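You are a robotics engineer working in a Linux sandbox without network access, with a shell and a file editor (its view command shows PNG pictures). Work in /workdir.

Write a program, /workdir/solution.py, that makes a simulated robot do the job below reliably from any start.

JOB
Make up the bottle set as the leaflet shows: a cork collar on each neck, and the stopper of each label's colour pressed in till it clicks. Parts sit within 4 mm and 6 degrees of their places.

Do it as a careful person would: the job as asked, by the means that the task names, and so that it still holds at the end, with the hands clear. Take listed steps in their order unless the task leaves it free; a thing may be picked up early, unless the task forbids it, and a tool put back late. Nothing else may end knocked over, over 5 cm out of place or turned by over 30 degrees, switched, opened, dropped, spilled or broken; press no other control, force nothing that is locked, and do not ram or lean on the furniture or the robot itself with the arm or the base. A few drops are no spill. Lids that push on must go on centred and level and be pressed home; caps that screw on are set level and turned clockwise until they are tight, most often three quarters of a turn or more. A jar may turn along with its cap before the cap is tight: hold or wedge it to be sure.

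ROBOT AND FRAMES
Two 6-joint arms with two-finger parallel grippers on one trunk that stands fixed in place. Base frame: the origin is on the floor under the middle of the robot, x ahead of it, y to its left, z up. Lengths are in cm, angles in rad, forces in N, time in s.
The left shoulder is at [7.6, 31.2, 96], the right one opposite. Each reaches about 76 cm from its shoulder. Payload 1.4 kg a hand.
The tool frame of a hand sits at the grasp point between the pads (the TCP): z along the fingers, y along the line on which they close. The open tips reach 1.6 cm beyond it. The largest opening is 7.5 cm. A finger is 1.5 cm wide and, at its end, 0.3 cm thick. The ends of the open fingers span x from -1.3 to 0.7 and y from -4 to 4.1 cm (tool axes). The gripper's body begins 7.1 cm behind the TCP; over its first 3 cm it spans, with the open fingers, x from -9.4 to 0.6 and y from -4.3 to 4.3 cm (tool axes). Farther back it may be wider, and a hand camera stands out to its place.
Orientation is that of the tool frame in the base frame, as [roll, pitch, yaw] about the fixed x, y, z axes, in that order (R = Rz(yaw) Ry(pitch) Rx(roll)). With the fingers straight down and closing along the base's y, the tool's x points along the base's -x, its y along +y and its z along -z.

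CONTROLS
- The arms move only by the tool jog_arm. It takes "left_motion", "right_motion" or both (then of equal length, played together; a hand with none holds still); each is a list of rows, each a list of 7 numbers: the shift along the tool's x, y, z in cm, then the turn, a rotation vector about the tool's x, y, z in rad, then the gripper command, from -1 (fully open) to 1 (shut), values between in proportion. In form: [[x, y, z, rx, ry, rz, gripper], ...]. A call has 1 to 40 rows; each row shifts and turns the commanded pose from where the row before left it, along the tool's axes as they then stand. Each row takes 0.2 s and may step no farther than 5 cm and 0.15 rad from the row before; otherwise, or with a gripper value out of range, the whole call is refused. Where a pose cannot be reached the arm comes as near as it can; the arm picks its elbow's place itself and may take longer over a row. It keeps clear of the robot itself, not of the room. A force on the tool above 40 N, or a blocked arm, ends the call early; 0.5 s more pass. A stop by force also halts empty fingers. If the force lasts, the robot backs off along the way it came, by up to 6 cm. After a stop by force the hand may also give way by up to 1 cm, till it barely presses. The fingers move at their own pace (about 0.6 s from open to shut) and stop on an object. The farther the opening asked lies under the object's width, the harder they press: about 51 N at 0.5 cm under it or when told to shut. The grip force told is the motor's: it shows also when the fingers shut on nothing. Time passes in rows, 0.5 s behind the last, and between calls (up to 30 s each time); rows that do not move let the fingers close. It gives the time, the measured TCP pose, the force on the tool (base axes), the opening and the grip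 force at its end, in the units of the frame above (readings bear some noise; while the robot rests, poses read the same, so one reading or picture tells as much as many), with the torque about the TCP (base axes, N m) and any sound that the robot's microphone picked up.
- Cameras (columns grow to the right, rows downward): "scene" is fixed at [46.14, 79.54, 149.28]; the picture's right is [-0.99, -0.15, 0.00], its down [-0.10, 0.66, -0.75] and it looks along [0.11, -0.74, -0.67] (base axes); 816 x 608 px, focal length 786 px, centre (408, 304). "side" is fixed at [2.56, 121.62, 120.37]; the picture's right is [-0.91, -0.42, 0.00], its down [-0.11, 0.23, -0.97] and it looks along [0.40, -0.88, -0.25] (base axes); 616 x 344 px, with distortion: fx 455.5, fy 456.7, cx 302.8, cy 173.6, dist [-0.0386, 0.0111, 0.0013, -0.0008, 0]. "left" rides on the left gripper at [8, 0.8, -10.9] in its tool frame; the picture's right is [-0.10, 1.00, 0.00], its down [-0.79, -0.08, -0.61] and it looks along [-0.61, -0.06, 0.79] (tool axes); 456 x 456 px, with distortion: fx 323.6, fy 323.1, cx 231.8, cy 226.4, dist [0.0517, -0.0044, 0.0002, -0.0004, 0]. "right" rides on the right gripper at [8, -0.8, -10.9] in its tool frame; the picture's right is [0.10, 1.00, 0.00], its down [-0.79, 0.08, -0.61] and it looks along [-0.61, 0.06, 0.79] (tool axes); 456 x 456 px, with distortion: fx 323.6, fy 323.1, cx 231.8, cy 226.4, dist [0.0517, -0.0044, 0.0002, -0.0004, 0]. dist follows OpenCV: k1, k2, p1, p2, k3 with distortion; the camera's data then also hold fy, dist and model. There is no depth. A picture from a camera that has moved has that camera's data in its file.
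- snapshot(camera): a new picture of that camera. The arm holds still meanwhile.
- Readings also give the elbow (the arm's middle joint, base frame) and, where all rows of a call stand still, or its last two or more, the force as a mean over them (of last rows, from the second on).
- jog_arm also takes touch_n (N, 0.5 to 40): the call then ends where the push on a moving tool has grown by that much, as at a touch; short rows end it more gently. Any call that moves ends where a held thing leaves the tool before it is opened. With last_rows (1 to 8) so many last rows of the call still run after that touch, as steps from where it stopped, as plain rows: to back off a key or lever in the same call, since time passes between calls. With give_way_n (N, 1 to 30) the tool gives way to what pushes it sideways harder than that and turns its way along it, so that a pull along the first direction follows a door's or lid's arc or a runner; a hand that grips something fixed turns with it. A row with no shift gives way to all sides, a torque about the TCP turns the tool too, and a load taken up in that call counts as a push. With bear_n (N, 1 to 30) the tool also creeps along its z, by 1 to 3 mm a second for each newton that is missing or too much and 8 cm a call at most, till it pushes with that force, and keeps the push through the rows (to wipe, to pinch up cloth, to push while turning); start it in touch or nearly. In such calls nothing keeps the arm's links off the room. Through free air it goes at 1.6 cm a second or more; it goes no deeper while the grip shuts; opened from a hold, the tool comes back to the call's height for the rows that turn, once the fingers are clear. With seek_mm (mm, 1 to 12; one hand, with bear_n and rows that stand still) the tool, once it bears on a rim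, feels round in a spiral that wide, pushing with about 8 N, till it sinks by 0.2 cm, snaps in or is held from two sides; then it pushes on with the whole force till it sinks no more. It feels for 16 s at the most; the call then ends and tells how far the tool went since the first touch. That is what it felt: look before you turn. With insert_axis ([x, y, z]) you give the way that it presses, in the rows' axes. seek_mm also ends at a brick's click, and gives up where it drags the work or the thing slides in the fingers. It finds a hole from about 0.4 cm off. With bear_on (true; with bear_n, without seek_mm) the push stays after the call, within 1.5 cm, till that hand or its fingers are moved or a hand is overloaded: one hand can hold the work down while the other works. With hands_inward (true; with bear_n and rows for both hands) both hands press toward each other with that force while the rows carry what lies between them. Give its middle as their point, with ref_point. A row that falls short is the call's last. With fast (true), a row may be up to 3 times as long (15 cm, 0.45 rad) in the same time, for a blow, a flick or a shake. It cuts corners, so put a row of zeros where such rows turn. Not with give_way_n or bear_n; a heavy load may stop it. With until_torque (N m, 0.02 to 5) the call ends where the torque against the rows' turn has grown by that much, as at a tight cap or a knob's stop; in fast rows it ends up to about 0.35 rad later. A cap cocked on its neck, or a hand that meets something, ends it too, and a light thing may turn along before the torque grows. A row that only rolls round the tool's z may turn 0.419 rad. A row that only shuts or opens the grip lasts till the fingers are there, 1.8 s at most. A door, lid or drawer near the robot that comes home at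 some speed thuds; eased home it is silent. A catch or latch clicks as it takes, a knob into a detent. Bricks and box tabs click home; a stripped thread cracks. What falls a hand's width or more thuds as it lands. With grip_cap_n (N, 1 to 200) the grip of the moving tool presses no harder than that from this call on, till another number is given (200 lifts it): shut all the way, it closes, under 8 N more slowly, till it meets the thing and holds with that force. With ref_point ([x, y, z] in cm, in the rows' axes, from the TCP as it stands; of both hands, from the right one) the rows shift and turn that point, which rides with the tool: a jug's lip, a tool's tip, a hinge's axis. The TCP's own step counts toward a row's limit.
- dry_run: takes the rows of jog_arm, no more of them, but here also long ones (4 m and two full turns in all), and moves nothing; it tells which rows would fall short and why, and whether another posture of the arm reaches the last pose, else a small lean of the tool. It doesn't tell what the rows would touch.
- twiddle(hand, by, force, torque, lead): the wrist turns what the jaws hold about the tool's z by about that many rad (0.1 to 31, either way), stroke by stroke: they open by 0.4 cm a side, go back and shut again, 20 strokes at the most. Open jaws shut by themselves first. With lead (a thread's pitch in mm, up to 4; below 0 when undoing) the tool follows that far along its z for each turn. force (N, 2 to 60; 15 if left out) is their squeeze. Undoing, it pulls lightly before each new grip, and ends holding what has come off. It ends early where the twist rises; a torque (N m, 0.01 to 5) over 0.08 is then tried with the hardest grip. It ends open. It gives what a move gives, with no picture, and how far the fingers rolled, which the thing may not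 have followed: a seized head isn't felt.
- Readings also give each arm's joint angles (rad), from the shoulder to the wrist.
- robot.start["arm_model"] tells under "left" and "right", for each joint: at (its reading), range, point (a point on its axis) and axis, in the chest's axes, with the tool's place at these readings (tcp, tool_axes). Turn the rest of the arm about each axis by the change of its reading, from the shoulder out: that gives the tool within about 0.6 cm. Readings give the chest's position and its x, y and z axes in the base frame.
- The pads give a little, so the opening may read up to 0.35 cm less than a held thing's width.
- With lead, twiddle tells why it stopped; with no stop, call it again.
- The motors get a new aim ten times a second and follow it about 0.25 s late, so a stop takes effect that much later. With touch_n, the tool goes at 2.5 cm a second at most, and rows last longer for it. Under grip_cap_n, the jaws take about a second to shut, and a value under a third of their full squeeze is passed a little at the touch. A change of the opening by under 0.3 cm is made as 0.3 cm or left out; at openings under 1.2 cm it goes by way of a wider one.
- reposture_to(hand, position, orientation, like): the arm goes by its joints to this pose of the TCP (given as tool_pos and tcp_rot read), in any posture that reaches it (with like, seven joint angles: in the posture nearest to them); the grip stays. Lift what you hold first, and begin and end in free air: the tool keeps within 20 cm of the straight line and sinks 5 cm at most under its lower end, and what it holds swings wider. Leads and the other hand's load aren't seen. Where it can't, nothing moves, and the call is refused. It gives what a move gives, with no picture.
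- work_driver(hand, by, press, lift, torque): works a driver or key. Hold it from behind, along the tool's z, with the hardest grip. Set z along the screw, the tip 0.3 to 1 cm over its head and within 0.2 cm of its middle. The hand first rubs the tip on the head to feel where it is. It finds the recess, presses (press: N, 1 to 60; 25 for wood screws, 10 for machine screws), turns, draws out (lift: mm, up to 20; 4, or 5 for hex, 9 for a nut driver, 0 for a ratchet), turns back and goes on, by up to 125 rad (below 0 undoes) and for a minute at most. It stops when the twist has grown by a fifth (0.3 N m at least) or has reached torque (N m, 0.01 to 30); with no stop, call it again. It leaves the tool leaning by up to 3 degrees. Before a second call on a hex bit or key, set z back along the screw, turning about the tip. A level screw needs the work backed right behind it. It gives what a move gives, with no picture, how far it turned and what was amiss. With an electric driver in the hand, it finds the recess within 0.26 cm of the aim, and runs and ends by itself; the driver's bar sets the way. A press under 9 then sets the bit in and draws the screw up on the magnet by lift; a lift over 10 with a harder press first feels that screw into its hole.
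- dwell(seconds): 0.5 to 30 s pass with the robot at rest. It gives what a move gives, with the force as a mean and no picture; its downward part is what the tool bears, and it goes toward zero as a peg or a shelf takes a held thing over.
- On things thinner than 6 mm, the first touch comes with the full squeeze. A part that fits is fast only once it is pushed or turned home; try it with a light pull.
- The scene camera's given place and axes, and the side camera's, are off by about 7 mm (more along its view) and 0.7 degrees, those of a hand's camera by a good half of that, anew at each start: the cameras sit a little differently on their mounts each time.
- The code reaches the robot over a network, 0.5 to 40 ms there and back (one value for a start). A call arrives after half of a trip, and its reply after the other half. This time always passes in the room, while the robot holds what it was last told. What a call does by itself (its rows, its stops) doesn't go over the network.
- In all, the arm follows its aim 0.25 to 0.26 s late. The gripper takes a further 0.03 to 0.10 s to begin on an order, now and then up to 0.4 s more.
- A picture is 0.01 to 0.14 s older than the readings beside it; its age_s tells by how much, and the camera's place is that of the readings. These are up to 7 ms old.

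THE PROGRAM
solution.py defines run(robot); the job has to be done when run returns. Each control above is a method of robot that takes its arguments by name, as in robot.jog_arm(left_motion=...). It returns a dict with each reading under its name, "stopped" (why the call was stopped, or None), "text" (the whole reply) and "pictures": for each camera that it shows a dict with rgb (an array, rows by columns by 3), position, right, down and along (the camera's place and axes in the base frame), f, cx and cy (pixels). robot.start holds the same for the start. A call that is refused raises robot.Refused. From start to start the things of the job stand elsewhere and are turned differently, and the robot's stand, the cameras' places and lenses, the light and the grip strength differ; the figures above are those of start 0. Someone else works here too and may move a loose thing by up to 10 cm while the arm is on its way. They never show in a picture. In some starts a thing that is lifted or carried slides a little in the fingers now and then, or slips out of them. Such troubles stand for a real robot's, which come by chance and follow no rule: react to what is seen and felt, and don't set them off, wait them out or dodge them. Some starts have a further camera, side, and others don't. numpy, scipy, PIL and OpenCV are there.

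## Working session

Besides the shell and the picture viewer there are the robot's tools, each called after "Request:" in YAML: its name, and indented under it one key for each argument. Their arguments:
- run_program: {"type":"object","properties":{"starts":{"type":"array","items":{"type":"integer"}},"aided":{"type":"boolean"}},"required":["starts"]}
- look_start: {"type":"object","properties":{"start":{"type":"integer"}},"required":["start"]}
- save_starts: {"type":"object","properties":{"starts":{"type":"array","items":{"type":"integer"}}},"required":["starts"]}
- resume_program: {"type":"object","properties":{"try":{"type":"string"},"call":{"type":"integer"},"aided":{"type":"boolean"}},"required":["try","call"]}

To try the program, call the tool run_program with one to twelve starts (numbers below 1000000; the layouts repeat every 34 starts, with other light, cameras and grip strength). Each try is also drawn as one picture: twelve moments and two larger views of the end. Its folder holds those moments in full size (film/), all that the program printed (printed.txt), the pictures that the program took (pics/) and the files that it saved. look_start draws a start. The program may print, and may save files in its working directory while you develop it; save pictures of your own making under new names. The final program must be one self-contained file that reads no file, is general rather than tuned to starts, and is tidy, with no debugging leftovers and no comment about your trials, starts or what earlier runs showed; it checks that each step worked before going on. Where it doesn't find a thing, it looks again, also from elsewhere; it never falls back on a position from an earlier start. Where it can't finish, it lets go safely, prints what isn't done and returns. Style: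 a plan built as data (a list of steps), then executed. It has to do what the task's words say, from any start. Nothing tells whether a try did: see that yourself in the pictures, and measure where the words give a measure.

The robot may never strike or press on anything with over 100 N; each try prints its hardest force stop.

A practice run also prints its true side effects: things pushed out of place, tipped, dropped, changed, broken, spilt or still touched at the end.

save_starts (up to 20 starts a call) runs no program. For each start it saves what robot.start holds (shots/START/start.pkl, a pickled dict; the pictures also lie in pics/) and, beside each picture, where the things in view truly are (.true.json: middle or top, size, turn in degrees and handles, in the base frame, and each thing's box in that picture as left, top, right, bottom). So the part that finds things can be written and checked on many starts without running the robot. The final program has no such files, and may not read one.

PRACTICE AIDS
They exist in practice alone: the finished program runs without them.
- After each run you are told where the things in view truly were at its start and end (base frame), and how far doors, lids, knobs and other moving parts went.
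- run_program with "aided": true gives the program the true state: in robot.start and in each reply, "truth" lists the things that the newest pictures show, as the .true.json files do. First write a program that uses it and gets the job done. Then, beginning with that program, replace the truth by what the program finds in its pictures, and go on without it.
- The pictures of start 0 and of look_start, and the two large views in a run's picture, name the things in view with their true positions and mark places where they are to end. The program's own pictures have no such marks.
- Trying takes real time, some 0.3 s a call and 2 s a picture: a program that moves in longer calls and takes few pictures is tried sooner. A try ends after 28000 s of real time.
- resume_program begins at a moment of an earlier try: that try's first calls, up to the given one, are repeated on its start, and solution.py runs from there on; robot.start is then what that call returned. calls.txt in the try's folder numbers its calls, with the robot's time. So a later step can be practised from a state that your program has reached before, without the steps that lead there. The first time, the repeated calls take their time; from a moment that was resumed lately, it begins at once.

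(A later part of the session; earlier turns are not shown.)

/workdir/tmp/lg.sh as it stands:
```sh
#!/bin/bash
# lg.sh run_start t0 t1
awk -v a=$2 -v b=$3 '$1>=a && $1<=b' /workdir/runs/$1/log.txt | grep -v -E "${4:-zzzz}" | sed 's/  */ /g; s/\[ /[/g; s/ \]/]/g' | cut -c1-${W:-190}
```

```bash
cd /workdir && W=200 tmp/lg.sh 032_start64 0 800 'glide|line_up|miss|sink| hold '
```

```text
 7.2 look 1 scene NEW stand[19.41 8.29 75.5] holder[36.33 -37.01 75.2] leaflet[60.55 -19.22 87.45] greenB[42.93 -10.17 79.6] clearB[23.42 -9.99 79.6] redS[55.9 -54.65 75.7] blackS[25.05 -47.84 75.7] y
 22.0 look 2 left stand:0.88 holder:0.93 greenB:0.90 clearB:0.77 C0:0.83 C1:0.77 C2:0.75 NEW blueB[45.02 30.18 79.6]
 27.2 look 3 left blueB:0.83 
 34.6 look 4 right stand:0.82 greenB:0.84 yellowS:0.68 NEW brownB[26.39 26.05 79.6]
 39.4 look 5 right holder:0.85 redS:0.61 yellowS:0.69 C1:0.82 C2:0.85 C3:0.78 
 50.4 look 6 left stand:0.86 holder:0.90 clearB:0.80 blackS:0.71 yellowS:0.61 C0:0.77 C1:0.75 C2:0.69 C3:0.68 
 58.9 look 7 scene holder:0.93 clearB:0.80 redS:0.79 blackS:0.78 yellowS:0.64 C0:0.84 C1:0.89 C2:0.86 C3:0.85 
 69.4 look 8 right stand:0.79 brownB:0.82 clearB:0.43 
 84.7 look 9 left stand:0.84 greenB:0.88 brownB:0.87 clearB:0.73 redS:0.54 yellowS:0.52 C0:0.67 C1:0.75 C2:0.52 NEW whiteS[20.47 -21.89 75.7]
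 93.3 look 10 left stand:0.81 holder:0.93 greenB:0.89 clearB:0.80 blackS:0.72 whiteS:0.27 C0:0.74 C2:0.62 C3:0.70 
 104.2 look 11 right stand:0.88 holder:0.92 greenB:0.81 clearB:0.63 yellowS:0.66 C0:0.78 C1:0.80 
 108.5 look 12 scene holder:0.92 greenB:0.82 clearB:0.80 redS:0.78 blackS:0.77 whiteS:0.13! yellowS:0.64 C0:0.85 C1:0.88 C2:0.85 C3:0.86 
 116.5 look 13 left blueB:0.82 
 123.5 look 14 left blueB:0.90 
 129.8 look 15 left 
 134.8 look 16 left holder:0.94 greenB:0.83 redS:0.77 yellowS:0.78 C0:0.81 C1:0.86 C2:0.76 
 140.5 look 17 left stand:0.79 holder:0.90 greenB:0.88 clearB:0.80 redS:0.53 yellowS:0.61 C0:0.78 C1:0.75 C2:0.68 NEW whiteS[30.45 -19.06 75.7]tilt180
 154.5 look 18 right stand:0.82 holder:0.90 greenB:0.80 clearB:0.66 whiteS:0.05 yellowS:0.70 C0:0.82 C1:0.77 NEW whiteS[40.36 -29.73 75.7]tilt180
 160.0 look 19 right holder:0.76 greenB:0.83 redS:0.56 whiteS:0.32 yellowS:0.74 C0:0.80 C1:0.72 C2:0.73 C3:0.76 NEW whiteS[41.03 -31.19 76.56]tilt148
 173.3 look 20 left holder:0.95 greenB:0.90 clearB:0.49 redS:0.73 blackS:0.72 whiteS:0.08 yellowS:0.65 C0:0.85 C1:0.85 C2:0.69 NEW whiteS[20.5 -21.86 75.7]
 183.3 look 21 left holder:0.94 greenB:0.92 clearB:0.66 blackS:0.77 whiteS:0.45 yellowS:0.69 C0:0.91 C1:0.78 C3:0.68 
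 183.3 SURVEY plate 1.08 stand yaw 172 stand[17.78 6.88]*1 holder[35.24 -38.12]*12 leaflet[59.26 -20.11]*1 greenB[41.49 -11.36]*12 brownB[26.32 25.9]*3 blueB[44.91 29.98]*3 clearB[22.01 -11.29]*10 red
 189.0 look 22 left stand:0.85 holder:0.90 clearB:0.76 blackS:0.74 whiteS:0.44 yellowS:0.60 C0:0.79 C1:0.74 C2:0.68 C3:0.71 
 198.9 look 23 scene holder:0.91 greenB:0.77 clearB:0.79 redS:0.78 blackS:0.77 whiteS:0.09 yellowS:0.63 C0:0.84 C1:0.89 C2:0.86 C3:0.86 NEW whiteS[29.9 -22.11 76.22]tilt128
 206.8 look 24 right stand:0.78 brownB:0.82 clearB:0.43 
 220.0 look 25 left stand:0.84 greenB:0.88 brownB:0.88 clearB:0.76 redS:0.52 yellowS:0.56 C0:0.66 C1:0.76 
 225.6 look 26 left stand:0.83 holder:0.93 greenB:0.93 clearB:0.72 blackS:0.72 whiteS:0.06 C0:0.75 C2:0.62 C3:0.69 NEW whiteS[30.79 -18.69 76.18]tilt155
 231.4 look 27 left stand:0.86 holder:0.89 clearB:0.67 blackS:0.74 whiteS:0.47 yellowS:0.54 C0:0.55 C1:0.73 C2:0.67 C3:0.68 
 241.8 look 28 scene holder:0.92 clearB:0.80 redS:0.79 blackS:0.78 whiteS:0.07! yellowS:0.64 C0:0.82 C1:0.89 C2:0.86 C3:0.85 
 254.1 look 29 right stand:0.79 brownB:0.80 clearB:0.44 
 269.7 look 30 left stand:0.86 greenB:0.87 brownB:0.88 clearB:0.76 redS:0.58 yellowS:0.64 C0:0.65 C1:0.76 NEW whiteS[20.48 -21.93 75.7]
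 278.7 look 31 left stand:0.81 holder:0.93 greenB:0.93 clearB:0.80 blackS:0.73 whiteS:0.31 C0:0.74 C2:0.63 C3:0.69 
 287.0 VISIT stand the green bottle in its hole right take pitch 15 cost 0.0 drop 0.0 open 6.4 ahead 0.0 lean 0 at [41.5 -11.38 74.] q [0.48 0.58 1.8 0.5 1.56 -0.06] cpu 126
 291.1 look 32 right greenB:0.82 blueB:0.83 yellowS:0.62 
 296.0 look 33 right greenB:0.79 yellowS:0.79 
 299.2 set_opening off F [0.7 -1.1 4.] c-q [3 18 10 -13 3 7] arg 0 w 4.09
 301.5 look 34 right greenB:0.89 blueB:0.80 yellowS:0.66 
 311.0 look 35 left stand:0.84 holder:0.90 clearB:0.75 blackS:0.74 whiteS:0.43 yellowS:0.55 C0:0.72 C1:0.75 C2:0.68 C3:0.70 
 321.1 look 36 scene holder:0.92 clearB:0.79 redS:0.78 blackS:0.78 whiteS:0.10! yellowS:0.65 C0:0.83 C1:0.89 C2:0.86 C3:0.86 
 333.3 look 37 right greenB:0.83 stand:0.78 clearB:0.47 
 349.3 look 38 left stand:0.84 brownB:0.88 clearB:0.74 redS:0.55 yellowS:0.58 C0:0.66 C1:0.74 C2:0.51 
 359.2 look 39 left stand:0.82 holder:0.91 clearB:0.70 blackS:0.72 C0:0.74 C2:0.63 C3:0.67 
 365.1 look 40 left stand:0.82 holder:0.88 clearB:0.73 blackS:0.73 yellowS:0.56 C0:0.74 C1:0.75 C2:0.66 C3:0.70 
 377.5 look 41 scene holder:0.91 clearB:0.79 redS:0.79 blackS:0.78 yellowS:0.65 C0:0.84 C1:0.89 C2:0.87 C3:0.86 
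 390.0 look 42 right greenB:0.83 stand:0.77 clearB:0.50 
 405.5 look 43 left stand:0.87 brownB:0.88 clearB:0.74 redS:0.53 yellowS:0.55 C0:0.64 C1:0.74 
 414.7 look 44 left stand:0.83 holder:0.93 clearB:0.79 blackS:0.73 C0:0.71 C2:0.66 C3:0.69 NEW whiteS[30.09 -18.85 76.21]tilt159
 423.8 VISIT stand the green bottle in its hole right held pitch 16 cost 0.0 drop 0.0 open 6.4 ahead 0.0 lean 0 at [29.12 5.28 74.8] q [0.99 0.62 1.7 0.55 1.58 0.07] cpu 188
 428.7 look 45 right greenB:0.86 stand:0.78 brownB:0.82 
 431.2 look 46 right greenB:0.86 stand:0.82 brownB:0.87 
 437.6 lean_to off [0.09 -0. 0.02] F [0. -0.5 4.9] c-q [2 24 15 -7 4 -5] w 4.09
 438.9 lean_to off [0.05 -0.02 0.05] F [-1.1 -2.1 0.5] c-q [2 4 2 -11 3 -6] w 4.09
 440.2 lean_to off F [1. -0.8 0.2] c-q [1 -1 -3 -1 0 1] w 4.09
 441.6 set_opening off F [-1.5 -2.9 0.4] c-q [1 -1 -3 -1 0 1] arg 6.4 w 6.41
 443.9 look 47 right greenB:0.70 brownB:0.83 blueB:0.81 
 454.3 look 48 left stand:0.77 holder:0.88 greenB:0.81 clearB:0.79 blackS:0.73 whiteS:0.57 yellowS:0.57 C0:0.58 C1:0.76 C2:0.70 C3:0.71 
 462.6 look 49 scene holder:0.92 greenB:0.69 clearB:0.80 redS:0.79 blackS:0.77 whiteS:0.07! yellowS:0.65 C0:0.86 C1:0.88 C2:0.87 C3:0.86 
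 475.0 look 50 right stand:0.73 greenB:0.74 brownB:0.80 clearB:0.47 
 490.7 look 51 left stand:0.84 greenB:0.83 brownB:0.88 clearB:0.75 redS:0.57 yellowS:0.57 C0:0.67 C1:0.75 NEW whiteS[20.54 -22.03 75.63]
 499.8 look 52 left stand:0.78 holder:0.91 greenB:0.82 clearB:0.63 blackS:0.72 whiteS:0.28 C0:0.74 C2:0.64 C3:0.67 
 505.7 look 53 left stand:0.80 holder:0.90 greenB:0.76 clearB:0.81 blackS:0.70 whiteS:0.44 yellowS:0.62 C0:0.76 C1:0.76 C2:0.71 C3:0.73 
 515.8 look 54 scene holder:0.92 greenB:0.73 clearB:0.80 redS:0.78 blackS:0.77 whiteS:0.11! yellowS:0.65 C0:0.84 C1:0.89 C2:0.86 C3:0.86 
 528.1 look 55 right stand:0.72 greenB:0.77 brownB:0.82 clearB:0.50 
 543.9 look 56 left stand:0.84 greenB:0.80 brownB:0.89 clearB:0.74 yellowS:0.56 C0:0.67 C1:0.76 C2:0.55 
 553.4 look 57 left stand:0.64 holder:0.92 clearB:0.78 blackS:0.73 C0:0.77 C2:0.67 C3:0.68 
 573.5 VISIT stand the brown bottle in its hole right take pitch 45 cost 0.1 drop 0.0 open 6.4 ahead 0.0 lean 0 at [26.41 25.89 74.] q [1.16 0.92 1.36 0.11 1.27 -0.31] cpu 254
 579.7 look 58 right brownB:0.79 blueB:0.78 
 584.0 look 59 right brownB:0.80 
 587.6 set_opening off F [-0.7 -0.2 4.6] c-q [-3 24 12 -15 8 5] arg 0 w 4.09
 587.6 INJECT drop brown bottle [26.37 25.89 74.]
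 592.0 PRINT stand the brown bottle in its hole: the brown bottle slipped from the right hand
 593.2 set_opening off F [2.4 -0.1 3.1] c-q [-1 -10 12 -11 12 12] arg 7.5 w 7.5
 595.1 set_opening off F [-0.1 0.2 -0.9] c-q [-6 -27 15 13 -8 -7] arg 5.0 w 5.01
 606.4 look 60 left stand:0.71 holder:0.89 clearB:0.75 blackS:0.72 yellowS:0.59 C0:0.75 C1:0.75 C2:0.67 C3:0.69 NEW brownB[27.76 16.73 76.12]tilt90
 622.2 look 61 scene holder:0.91 brownB:0.60 clearB:0.79 redS:0.80 blackS:0.78 yellowS:0.64 C0:0.84 C1:0.89 C2:0.86 C3:0.86 
 637.2 look 62 right stand:0.60 brownB:0.68 clearB:0.49 
 653.2 look 63 left stand:0.74 brownB:0.61 clearB:0.75 redS:0.46 yellowS:0.65 C0:0.67 C1:0.75 
 662.7 look 64 left stand:0.67 holder:0.89 brownB:0.79 clearB:0.66 blackS:0.73 C0:0.72 C2:0.62 C3:0.68 
 668.2 look 65 left stand:0.71 holder:0.89 brownB:0.75 clearB:0.77 blackS:0.73 yellowS:0.60 C0:0.77 C1:0.75 C2:0.67 C3:0.72 
 680.1 look 66 scene holder:0.91 brownB:0.59 clearB:0.79 redS:0.80 blackS:0.77 yellowS:0.65 C0:0.84 C1:0.88 C2:0.86 C3:0.86 
 695.7 look 67 right stand:0.59 brownB:0.66 clearB:0.47 
 711.5 look 68 left stand:0.75 brownB:0.61 clearB:0.74 redS:0.54 yellowS:0.57 C0:0.67 C1:0.75 C2:0.50 
 721.2 look 69 left stand:0.66 holder:0.93 brownB:0.78 clearB:0.72 blackS:0.71 C0:0.76 C2:0.69 C3:0.69 
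 743.3 VISIT stand the brown bottle in its hole right take pitch -50 cost 0.4 drop 0.0 open 6.4 ahead 0.0 lean 0 at [26.64 22.23 76.12] q [1.03 0.82 1.65 0.11 1.11 -0.62] cpu 340
 749.9 look 70 right brownB:0.89 blueB:0.84 
 753.9 DOUBT -1 [1.04 0.8 1.66 0.12 1.11 -0.61]
 753.9 look 71 right brownB:0.43! 
 753.9 PRINT stand the brown bottle in its hole: the brown bottle is not to be seen
 756.8 set_opening off F [1.7 0.3 2.7] c-q [-7 -6 4 -8 7 3] arg 7.5 w 7.5
 757.9 set_opening off F [0.3 -1.7 3.6] c-q [7 21 2 -12 6 10] arg 6.4 w 6.41
 771.9 look 72 left stand:0.70 holder:0.91 brownB:0.78 clearB:0.79 blackS:0.74 yellowS:0.62 C0:0.78 C1:0.73 C2:0.68 C3:0.71 
 783.2 look 73 scene holder:0.91 brownB:0.60 clearB:0.79 redS:0.78 blackS:0.77 yellowS:0.65 C0:0.84 C1:0.88 C2:0.86 C3:0.85 NEW whiteS[31.38 -22.77 76.17]tilt136
 797.7 look 74 right stand:0.60 brownB:0.72 clearB:0.46 
```

View /workdir/runs/032_start64/film.png

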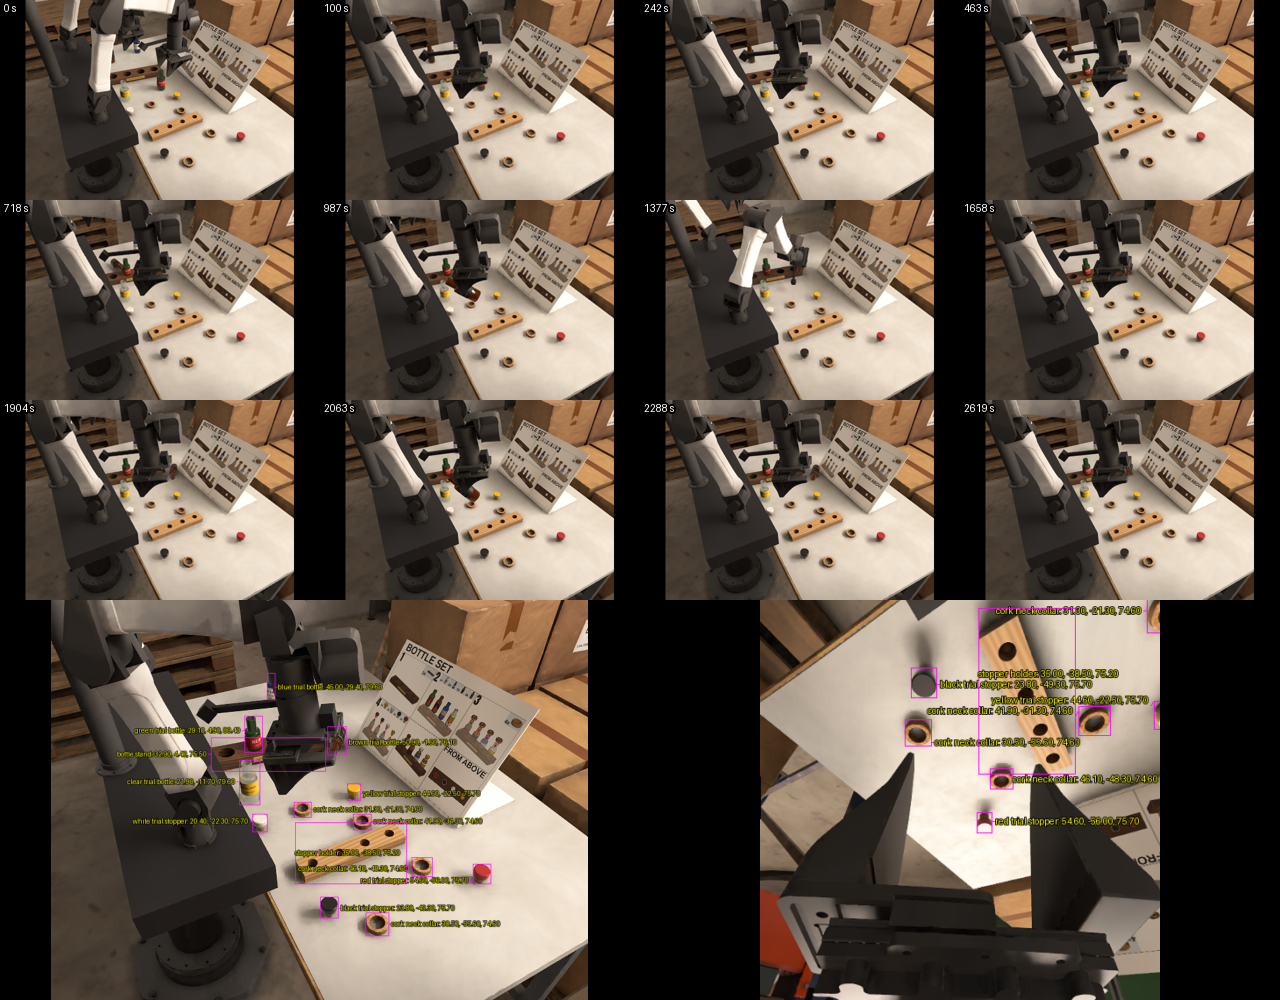

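```bash
cd /workdir && export OMP_NUM_THREADS=1 OPENBLAS_NUM_THREADS=1; python3 tmp/ov.py 032_start64 1 2 4 8 9 11; cat src/5_finding.py; cat tmp/t36.py
```

```text
# ------------------------------------------------------------------ finding

def facing(places, eye):
    """Spins poses of a round part about its axis till their x axis faces the eye."""
    axes, toward = places[:, :3, 2], eye - places[:, :3, 3]
    fronts = unit(toward - axes * (toward * axes).sum(1, keepdims=True))
    spun = places.copy()
    spun[:, :3, 0], spun[:, :3, 1] = fronts, np.cross(axes, fronts)
    return spun


def spread_over(places, points):
    """The points as each of many poses carries them."""
    return points @ places[:, :3, :3].transpose(0, 2, 1) + places[:, None, :3, 3]


def paint_match(picture, thing, blockers):
    """How well the patches that the picture shows clearly of a thing have their colours, and no rival's."""
    eye = picture.camera.position()
    place = facing(thing.pose()[None], eye)[0] if thing.shape.walls else thing.pose()
    matches = []
    for patch, *paints in zip(thing.shape.patches, thing.paints, *thing.rivals):
        points = carry(place, patch)
        shown = picture.covers(points) & ~hidden(points + 0.6 * unit(eye - points), eye, blockers)
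        if shown.mean() > 0.3:
            matches.append([picture.likeness(paint, points[shown]).mean() for paint in paints])
    if not matches:
        return 0.3
    own, *rivals = np.prod(matches, 0) ** (1 / len(matches))
    return own * (0.3 if max(rivals, default=0) > own + 0.05 else 1)


def steep(picture, points):
    """Whether the camera looks down on the points steeply enough to tell small things apart."""
    return unit(picture.camera.position() - points)[..., 2] > 0.42


def table_share(picture, centre, radius, blockers):
    """How much of a ring on the table looks like table, of the part in view; None if too little is."""
    points = ring(radius, TABLE_HEIGHT, count=24)[0] + (centre[0], centre[1], 0)
    shown = picture.covers(points) & ~hidden(points, picture.camera.position(), blockers)
    return picture.likeness("table", points[shown]).mean() if shown.sum() >= 6 else None


def rough_merits(picture, thing, places):
    """A quick rating of many poses of about the same tilt, by colours and edges."""
    eye, shape = picture.camera.position(), thing.shape
    places = facing(places, eye) if shape.walls else places
    own_eye, colours = carry(inverse(places[len(places) // 2]), eye), np.ones(len(places))
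    for patch, paint in zip(shape.patches, thing.paints):
        colours *= (0.1 + 0.9 * picture.likeness(paint, spread_over(places, patch)).mean(1)) ** (1 / len(thing.paints))
    likely = np.flatnonzero(colours > max(0.25, 0.6 * colours.max()))
    merits = np.zeros(len(places))
    points, steps = shape.outline(own_eye)
    shown = np.flatnonzero(~shape.hides(points, own_eye))
    shown = shown[::1 + len(shown) // 48]
    for some in np.array_split(likely, 1 + len(likely) // 5000) if len(likely) else []:
        starts = spread_over(places[some], points[shown])
        pixels = picture.project(starts)
        along = picture.project(spread_over(places[some], (points + 0.1 * steps)[shown])) - pixels
        inside = ((pixels > 0) & (pixels < picture.size)).all(-1)
        merits[some] = colours[some] * (0.15 + (picture.edge_scores(pixels, along) * inside).mean(1))
    return merits


def resting_places(picture, thing, tilt, blockers, reach):
    """Batches of the poses in view in which a thing could rest, within reach of where it was last."""
    shape, eye = thing.shape, picture.camera.position()
    if shape is LEAFLET:
        spacing, headings = 0.8, np.radians(np.arange(-111, -68, 3))
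    elif not shape.walls:
        spacing, headings = 1.0, np.radians(np.arange(0, 180, 5))
    else:
        spacing, headings = 0.4, np.radians(np.arange(0, 360, 15)) if 0 < tilt < np.pi else [0.0]
    grid = table_grid(spacing)
    grid = grid[length(grid[:, :2] - thing.position()[:2]) < reach]
    for blocker in blockers:
        if blocker.shape in (STAND, HOLDER) and shape.walls and thing.missed and tilt in shape.tilts:
            grid[blocker.shape.distance(carry(inverse(blocker.pose()), grid + Z)) < 0, 2] += blocker.shape.height
    middles = grid + Z * (carry(shape.resting(tilt, 0), Z * shape.height / 2)[2] - TABLE_HEIGHT)
    seen = picture.covers(middles, 0) & (length(middles - eye) > shape.height / 2 + 3)
    if shape.walls:
        seen[seen] = steep(picture, middles[seen]) & ~hidden(middles[seen] + Z * 0.5, eye, blockers)
    for heading in headings if seen.any() else []:
        places = np.tile(shape.resting(tilt, heading), (seen.sum(), 1, 1))
        places[:, :3, 3] += grid[seen] - Z * TABLE_HEIGHT
        yield places


def slack(shape, place, shift, turning):
    """Doubts of a resting pose: along the table, about the vertical where that shows, and in tilt if it is propped."""
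    rise, tilt = (0.3, 0.15) if shape.needs_prop(place) else (0.0, 0.0)
    turning *= not shape.walls or abs(place[2, 2]) < 0.999
    return twists(place[:3, 2] * shape.height / 2, np.eye(3)) * (shift, shift, rise, tilt, tilt, turning)


def clashes(thing, other, eye):
    """Whether a thing would stand in another, or be one with a thing of its kind as the eye sees them."""
    lines_of_sight = unit(np.array([thing.middle(), other.middle()]) - eye) * length(thing.middle() - eye)
    return (other.shape.distance(carry(inverse(other.pose()), thing.middle())) < 0.4
            or (other.shape is thing.shape and length(lines_of_sight[0] - lines_of_sight[1]) < thing.shape.radius))


def examine(picture, thing, place, blockers):
    """Fits a thing to the picture from a rough pose, leaving the belief alone; returns a merit and the fitted pose."""
    scratch, shape = Belief(), thing.shape
    view, trial = copy.copy(picture), Thing(scratch, shape, paints=thing.paints)
    view.camera, trial.rivals = Frame(scratch, None, picture.camera.pose()), thing.rivals
    if shape is STAND and place[:3, 0] @ thing.pose()[:3, 0] < 0:
        place = place @ HALF_TURN
    trial.attach(None, place, slack(shape, place, *((0.5, 0.12) if shape.walls else (1.0, 0.05))))
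    others, shown = [blocker for blocker in blockers if not blocker.rides(thing)], [trial]
    for rider in (blocker for blocker in blockers if blocker.rides(thing)):
        shown.append(Thing(scratch, rider.shape))
        shown[-1].attach(trial, inverse(thing.pose()) @ rider.pose(), np.zeros(6))
    trace = track(view, [trial], others + shown, least=0.2).get(trial)
    if trace is None or any(clashes(trial, other, view.camera.position()) for other in others):
        return 0.0, place
    in_view = min(1, trace.share / (0.8 if shape.walls else 0.55))
    merit = trace.support * paint_match(view, trial, others + shown) * in_view
    around = table_share(view, trial.middle(), shape.radius + 1.5, others + shown) if shape.walls else None
    if shape.needs_prop(trial.pose()):
        skin = carry(trial.pose(), shape.outline(X * 50)[0])
        gap = min(other.shape.distance(carry(inverse(other.pose()), skin)).min() for other in others)
        merit *= 0.9 if abs(gap) < 1.0 else 0.4
    return merit * (1 if around is None else min(1, around / 0.6)), trial.pose()


def find(picture, thing, blockers, tilts, reach):
    """The merit and pose of the best match for a thing in a picture."""
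    found = []
    for tilt in tilts:
        merits, places = [np.zeros(0)], [np.zeros((0, 4, 4))]
        for batch in resting_places(picture, thing, tilt, blockers, reach if tilt in thing.shape.tilts else 15.0):
            rated = rough_merits(picture, thing, batch)
            best = np.argsort(-rated)[:300]
            merits.append(rated[best])
            places.append(batch[best])
        merits, places = np.concatenate(merits), np.concatenate(places)
        for _ in range(4):
            if merits.max(initial=0) > 0.1:
                best = merits.argmax()
                merit, place = examine(picture, thing, places[best], blockers)
                mistrust = sum(0.1 for mirage in thing.mirages if thing.shape.apart(mirage, place) < 3)
                found.append((merit - mistrust, place))
                merits[thing.shape.apart(places, places[best]) < 1.5] = 0
        if any(merit > 0.7 for merit, _ in found):
            break
    return max(found, key=lambda match: match[0], default=(0.0, None))


exec(open('/workdir/tmp/core.py').read())
for sh in (BOTTLE,COLLAR,STOPPER): print(sh.name,[round(float(carry(sh.resting(t,0),Z*sh.height/2)[2]),2) for t in sh.tilts])
_f=find
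def find(p,t,*a):
    m,pl=_f(p,t,*a); print('   find',t.name,'%.2f'%m,None if pl is None else (carry(pl,Z*t.shape.height/2),round(np.degrees(np.arccos(pl[2,2])))));return m,pl
for n in map(int,sys.argv[2:]):
    scene,name,d=load_state(sys.argv[1],n); print(n,name,scene.thorough); scene.look(name)
```

View /workdir/tmp/a.png

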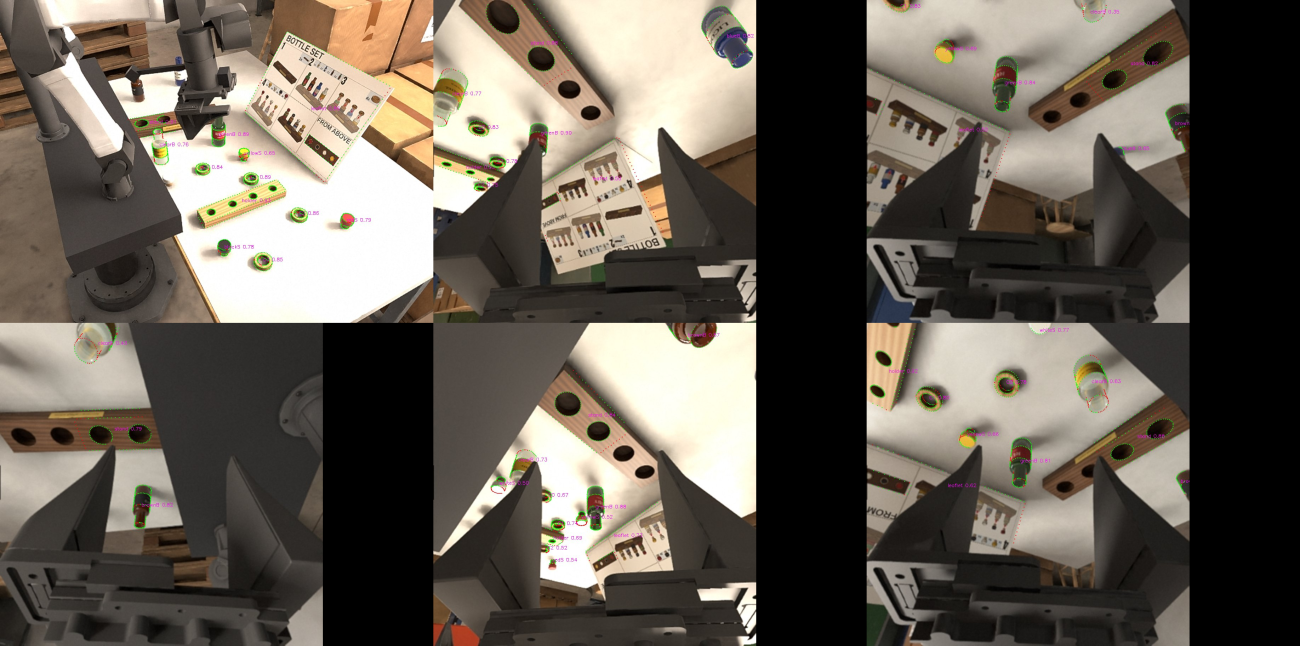

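```bash
cd /workdir; cp -r src tmp/src_ctx9; cat src/2_shapes.py src/3_belief.py
```

```text
# ------------------------------------------------------------------ shapes

@dataclass
class Tube:
    """A cylinder about the z axis, with or without a bore."""
    radius: float
    low: float
    high: float
    bore: float = 0.0

    def depth(self, origins, rays, grow):
        """The share of each ray that runs inside."""
        def wall(radius):
            square = (rays[:, :2] ** 2).sum(1) + 1e-12
            middle = -(origins[:, :2] * rays[:, :2]).sum(1) / square
            half = np.sqrt(np.maximum(middle ** 2 - ((origins[:, :2] ** 2).sum(1) - radius ** 2) / square, 0))
            return middle - half, middle + half

        low, high = (self.low - grow - origins[:, 2]) / rays[:, 2], (self.high + grow - origins[:, 2]) / rays[:, 2]
        enter, leave = wall(self.radius + grow)
        enter = np.maximum(np.maximum(enter, np.minimum(low, high)), 0)
        leave = np.minimum(np.minimum(leave, np.maximum(low, high)), 1)
        if not self.bore:
            return leave - enter
        bore_enter, bore_leave = wall(self.bore - grow)
        return leave - enter - np.maximum(np.minimum(leave, bore_leave) - np.maximum(enter, bore_enter), 0)

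    def distance(self, points):
        out = np.hypot(points[..., 0], points[..., 1]) - self.radius
        up = np.maximum(self.low - points[..., 2], points[..., 2] - self.high)
        return np.hypot(np.maximum(out, 0), np.maximum(up, 0)) + np.minimum(np.maximum(out, up), 0)


class Hull:
    """The convex body around some corners."""

    def __init__(self, corners):
        self.planes = np.unique(ConvexHull(np.array(list(corners), float)).equations.round(6), axis=0)

    def depth(self, origins, rays, grow):
        """The share of each ray that runs inside."""
        slope = rays @ self.planes[:, :3].T + 1e-12
        hits = (grow - self.planes[:, 3] - origins @ self.planes[:, :3].T) / slope
        return np.where(slope > 0, hits, 1).min(1).clip(max=1) - np.where(slope < 0, hits, 0).max(1).clip(0)

    def distance(self, points):
        return (points @ self.planes[:, :3].T + self.planes[:, 3]).max(-1)


def ring(radius, height, centre=0.0, count=36):
    """Points on a level circle, and the steps from each to the next."""
    angles = np.arange(count) * 2 * np.pi / count
    spokes = radius * np.c_[np.cos(angles), np.sin(angles), np.zeros(count)]
    return spokes + (centre, 0, height), np.cross(Z, spokes) * 2 * np.pi / count


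def line(start, end, spacing=0.7):
    """Points on a straight line, and the steps from each to the next."""
    span = np.subtract(end, start)
    count = max(1, round(length(span) / spacing))
    return start + np.outer(np.arange(count) + 0.5, span / count), np.tile(span / count, (count, 1))


def front(radius, *heights):
    """Points on the side of a round part that faces along x."""
    return np.array([(radius * np.cos(angle), radius * np.sin(angle), z) for angle in (-0.8, 0, 0.8) for z in heights])


@dataclass(eq=False)
class Shape:
    """What a thing fills, the edges that it shows, its patches of one colour, and the tilts that it can rest at.

    Walls are the flanks of its round parts; slants are tilts that it keeps only where something props it.
    """
    name: str
    solids: list
    edges: list = field(default_factory=list)
    walls: list = field(default_factory=list)
    patches: list = field(default_factory=list)
    tilts: tuple = (0.0,)
    slants: tuple = ()
    radius: float = 0.0
    height: float = 0.0

    def outline(self, eye):
        pieces = list(self.edges)
        for (radius, low, high), sign in itertools.product(self.walls, (1, -1)):
            angle = np.arctan2(eye[1], eye[0]) + sign * np.arccos(radius / max(radius, np.hypot(*eye[:2])))
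            flank = radius * np.array([np.cos(angle), np.sin(angle), 0])
            pieces.append(line(flank + Z * low, flank + Z * high, 0.3))
        return tuple(np.vstack(part) for part in zip(*pieces))

    def hides(self, points, eye, grow=0.0):
        rays = eye - points + 1e-9
        return np.max([solid.depth(points, rays, grow) for solid in self.solids], 0) * length(rays) > 0.15

    def distance(self, points):
        return np.min([solid.distance(points) for solid in self.solids], 0)

    def apart(self, places, place):
        """How far the ends of the axis lie in some poses from where they lie in one."""
        ends = np.array([[0, 0, 0, 1], [0, 0, self.height, 1]]).T
        return np.linalg.norm((places - place) @ ends, axis=-2).max(-1)

    def needs_prop(self, place, tolerance=0.02):
        return min(abs(np.arccos(np.clip(place[2, 2], -1, 1)) - tilt) for tilt in self.tilts) > tolerance

    def resting(self, tilt, heading, place=(0.0, 0.0)):
        """The pose on the table, tilted toward a heading, with the middle over a place."""
        rotation = turn(Z * heading) @ turn(Y * tilt)
        middle = rotation @ Z * self.height / 2
        lowest = (self.outline(Y * 100)[0] @ rotation[2]).min() if tilt else 0.0
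        return pose((place[0] - middle[0], place[1] - middle[1], TABLE_HEIGHT - lowest), rotation)


def board(name, size, holes, hole_radius):
    """A block with a row of holes along its x axis."""
    x, y, top = size[0] / 2, size[1] / 2, size[2]
    edges = [ring(hole_radius, top, centre) for centre in holes]
    for sign, z in itertools.product((1, -1), (0.05, top)):
        edges += [line((0.3 - x, sign * y, z), (x - 0.3, sign * y, z)),
                  line((sign * x, 0.3 - y, z), (sign * x, y - 0.3, z))]
    between = np.r_[holes, holes[-1] - holes[0] + holes[1]] - (holes[1] - holes[0]) / 2
    patches = [np.array([(u, v, top) for u in between.clip(1 - x, x - 1) for v in (0.9 - y, 0, y - 0.9)]),
               np.array([(u, v, top) for u in holes for v in (-0.3 * hole_radius, 0.3 * hole_radius)]),
               np.array([(u, v, 0) for u in holes for v in (-y - 3, y + 3)] + [(-x - 3, 0, 0), (x + 3, 0, 0)])]
    return Shape(name, [Hull(itertools.product((-x, x), (-y, y), (0, top)))], edges, [], patches,
                 radius=np.hypot(x, y), height=top)


def leaflet():
    """The leaning board, known by its outline and its dark drawings of the stand; the origin is mid front foot."""
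    def face(*spots):
        return np.array([(across, 0.495 * up - 0.03, 0.869 * up) for across, up in spots])

    frames = ((-21, 21, 0.1, 30.5), (7.55, 19.85, 5.35, 8.3))
    edges = [line(a, b, 1.0) for left, right, low, high in frames
             for a, b in itertools.pairwise(face((left, low), (right, low), (right, high), (left, high), (left, low)))]
    drawings = face(*itertools.product((10.6, 13.6, 16.6), (6, 7.6)), (-4.5, 6.3), (3, 5.2), (5, 5))
    paper = face((-3, 2.5), (3, 2.5), (10, 3.5), (17, 3.5), (10, 10.3), (17, 10.3), (-3, 12.7), (3, 12.7), (-15, 1.5))
    body = Hull((x, y, z) for x in (-21, 21) for y, z in ((0, 0), (19.3, 0), (15.1, 26.5)))
    return Shape("leaflet", [body], edges, [], [drawings, paper], radius=29.0, height=26.5)


def trunk(margin):
    """The robot's mast, and the platform that bears the arms."""
    platform = Hull(itertools.product((-5, 17 + margin), (-43 - margin, 43 + margin), (80, 86.3 + margin)))
    return Shape("trunk", [platform, Tube(3 + margin, 86, 160)], radius=50.0)


def gripper(opening):
    """The hand in the tool's frame; its edges are those that its own camera sees of the fingers."""
    half = opening / 2
    solids, edges = [Hull(itertools.product((-9.4, 0.7), (-8, 8), (-10, -6.2)))], []
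    for sign in (1, -1):
        def finger(*corners):
            return [(x, sign * (half + y), z) for x, y, z in corners]

        tip = finger((0.7, 0, 1.3), (0.7, 0.25, 1.3), (-0.5, 0, 1.6), (-0.5, 0.25, 1.6))
        waist = finger((0.7, 0, -1.3), (0.7, 0.66, -1.3), (-2.7, 0, -1.3), (-2.7, 0.5, -1.3))
        root = finger((0.7, 0, -7.1), (0.7, 3.1, -7.1), (-7, 0, -7.1), (-7, 2, -7.1))
        solids += [Hull(tip + waist), Hull(waist + root)]
        inner = finger((-0.984, 0, 1), (-1.846, 0, 0), (-3.663, 0, -3), (-4.453, 0, -4))
        outer = finger((0.7, 0.253, 1), (0.7, 0.66, -1.3), (0.7, 2.211, -5))
        edges += [line(a, b, 0.25) for edge in (inner, outer) for a, b in itertools.pairwise(edge)]
    return Shape("gripper", solids, edges)


HOLES = (-11.4, -3.8, 3.8, 11.4)
STAND = board("stand", (30.95, 7.57, 3.0), HOLES, 2.19)
HOLDER = board("holder", (24.4, 4.78, 2.4), (-9.3, -3.1, 3.1, 9.3), 1.05)
LEAFLET = leaflet()
TRUNK, KEEP_OUT = trunk(0.0), trunk(1.1)
BOTTLE = Shape("bottle", [Tube(2.05, 0, 7.75), Tube(1.2, 7.75, 11.15)],
               [ring(2.09, 0.29), ring(2.12, 3.0), ring(2.1, 6.56), ring(1.265, 11.18)],
               [(2.09, 0.5, 2.8), (2.115, 3.2, 6.4), (2.065, 6.8, 7.4), (1.25, 8.4, 11.0)],
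               [front(2.12, 3.6, 4.8, 6.0), front(1.25, 8.6, 9.5, 10.4)],
               (0.0, np.pi / 2), (0.3, 0.6, 0.85, 1.1, 1.35, 1.8, 2.05), radius=2.1, height=11.2)
COLLAR = Shape("collar", [Tube(2.02, 0.1, 1.22, bore=1.4)],
               [ring(2.05, 0.12), ring(2.04, 1.24), ring(1.37, 1.24), ring(1.4, 0.07)], [(2.05, 0.2, 1.1)],
               [np.vstack([ring(1.7, 1.3, count=8)[0], front(2.05, 0.7)])],
               (0.0, np.pi / 2), (0.35, 0.75, 1.15), radius=2.05, height=1.3)
STOPPER = Shape("stopper", [Tube(0.9, 0.1, 2.0), Tube(1.47, 2.0, 3.35)],
                [ring(0.925, 0.17, count=24), ring(1.5, 1.88), ring(1.45, 3.4)],
                [(0.94, 0.3, 1.75), (1.555, 2.15, 3.15)],
                [np.vstack([ring(0.9, 3.4, count=4)[0], front(1.56, 2.4, 3.0)]), front(0.94, 0.4, 0.8)],
                (0.0, 1.24, np.pi / 2, np.pi), (0.4, 0.8, 1.9, 2.3, 2.7), radius=1.56, height=3.4)


# ------------------------------------------------------------------ belief

class Belief:
    """A joint Gaussian over everything uncertain, handed out in blocks."""

    def __init__(self):
        self.mean, self.cov = np.zeros(0), np.zeros((0, 0))

    def claim(self, sigma, mean=0.0):
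        block = slice(len(self.mean), len(self.mean) + len(sigma))
        self.mean = np.r_[self.mean, np.zeros(len(sigma)) + mean]
        self.cov = block_diag(self.cov, np.diag(np.square(sigma)))
        return block

    def reset(self, block, sigma):
        self.mean[block] = 0
        self.cov[block, :] = self.cov[:, block] = 0
        self.loosen(block, sigma)

    def loosen(self, block, sigma):
        """Adds doubt: sigma is one figure for each number, or a matrix with a column for each cause."""
        causes = np.diag(sigma) if np.ndim(sigma) == 1 else sigma
        self.cov[block, block] += causes @ causes.T


class Frame:
    """An uncertain pose that rides on a parent frame, or stands in the room."""

    def __init__(self, belief, parent=None, home=np.eye(4), sigma=np.zeros(6)):
        self.belief, self.parent, self.home = belief, parent, home
        self.block = belief.claim(sigma)

    def attach(self, parent, home, sigma):
        self.parent, self.home = parent, home
        self.belief.reset(self.block, sigma)

    def local(self):
        error = self.belief.mean[self.block]
        return pose(self.home[:3, 3] + error[:3], turn(error[3:]) @ self.home[:3, :3])

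    def pose(self):
        return self.parent.pose() @ self.local() if self.parent else self.local()

    def position(self):
        return self.pose()[:3, 3]

    def motions(self):
        """How the frame moves with each number of the belief."""
        motions = self.parent.motions() if self.parent else np.zeros((6, len(self.belief.mean)))
        motions[:, self.block] += twists(self.position(), self.parent.pose()[:3, :3] if self.parent else np.eye(3))
        return motions


class Thing(Frame):
    """A thing on the table, in a hand or on another thing; its paints are the colours of its shape's patches."""

    def __init__(self, belief, shape, colour="", paints=()):
        super().__init__(belief)
        self.shape, self.paints, self.name = shape, paints, f"{colour} {shape.name}".strip()
        self.rivals, self.sightings, self.missed, self.clicked = [], 0, False, False
        self.found_from, self.last_sure, self.mirages = np.zeros(3), np.eye(4), []

    def attach(self, parent, home, sigma):
        super().attach(parent, home, sigma)
        self.clicked = False

    def rides(self, other):
        return self.parent is other or (isinstance(self.parent, Thing) and self.parent.rides(other))

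    def lose(self):
        """Gives up the pose, but keeps the last place to search from; a find that nothing bore out was a mirage."""
        if self.sightings == 1:
            self.mirages.append(self.pose())
        else:
            self.last_sure = self.pose()
        self.attach(None, self.last_sure, np.zeros(6))
        self.sightings, self.missed = 0, True

    def doubt(self):
        """Allows that the thing sits high or askew in its seat."""
        self.belief.loosen(self.block, (0.1, 0.1, 0.6, 0.08, 0.08, 0))

    def middle(self):
        return carry(self.pose(), Z * self.shape.height / 2)


class Linkage:
    """Where an arm's tool truly is, given what its motors read.

    The errors are those of the arm's root, and for each joint an offset, a yield under the arm's
    weight, play toward the side that it is pushed to, and a remainder that is new after each move.
    An offset that bends the wrist goes with a shift of the root, which leaves the fingertips in place.
    """
    ROOT = (0, 0, -0.2, 0, -0.0165, 0), (0.25, 0.35, 0.15, 0.004, 0.006, 0.005)
    OFFSET = (0.004, 0.003, 0.002, 0, 0, 0), (0.006, 0.005, 0.005, 0.005, 0.03, 0.05)
    BENT_WRIST = (1.3, 0, -0.24, 0, 0, 0, 0, 0, 0, 0.054, 0, 0)
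    YIELD = (0, 0.0008, 0.0004, 0.0045, 0.016, 0), (0, 0.0003, 0.0006, 0.002, 0.007, 0.004)
    PLAY = (-0.0029, -0.00065, -0.0003, -0.0005, -0.0014, -0.0009), (0.0008,) * 6
    REMAINDER = (0.0008, 0.0007, 0.0008, 0.0012, 0.0012, 0.0012)

    def __init__(self, belief, side):
        self.belief, self.side = belief, side
        self.root = Frame(belief, None, pose(arm_root(side) + self.ROOT[0][:3], turn(self.ROOT[0][3:])), self.ROOT[1])
        self.terms = [belief.claim(sigma, mean) for mean, sigma in (self.OFFSET, self.YIELD, self.PLAY)]
        self.terms.append(belief.claim(self.REMAINDER))
        belief.loosen(slice(self.root.block.start, self.terms[0].stop), np.c_[list(self.BENT_WRIST)])
        self.joints = self.factors = None

    def observe(self, joints, pushed):
        if self.joints is not None and np.abs(joints - self.joints).max() > 0.001:
            self.belief.reset(self.terms[-1], self.REMAINDER)
        self.joints, self.factors = joints, self.factors_at(joints, pushed)

    def doubt(self):
        """Takes back some of what has been learned about the joints."""
        self.belief.loosen(self.terms[0], (0.005, 0.005, 0.005, 0.012, 0.015, 0.02))
        self.belief.loosen(self.terms[1], (0, 0, 0, 0.003, 0.01, 0.02))

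    def factors_at(self, joints, pushed):
        return 1.0, gravity_torques(*forward(self.side, joints)), pushed, 1.0

    def errors(self, factors):
        return sum(self.belief.mean[term] * factor for term, factor in zip(self.terms, factors))

    def mounting(self):
        return self.root.pose() @ pose(-arm_root(self.side))

    def pose_at(self, joints):
        return self.mounting() @ forward(self.side, joints + self.errors(self.factors))[0]

    def pose(self):
        return self.pose_at(self.joints)

    def joint_motions(self):
        _, points, directions = forward(self.side, self.joints + self.errors(self.factors))
        mounting = self.mounting()
        directions = directions @ mounting[:3, :3].T
        return np.vstack([np.cross(carry(mounting, points), directions).T, directions.T])

    def motions(self):
        motions, by_joint = self.root.motions(), self.joint_motions()
        for term, factor in zip(self.terms, self.factors):
            motions[:, term] += by_joint * factor
        return motions

    def solve(self, tool, pushed=None):
        """What the motors must read for the tool to be there; rough unless the joints' push is given."""
        joints = backward(self.side, inverse(self.mounting()) @ tool)
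        if joints is None:
            return None
        readings = joints - self.errors((*self.factors[:2], 0, 0))
        return readings if pushed is None else joints - self.errors(self.factors_at(readings, pushed)[:3])
```

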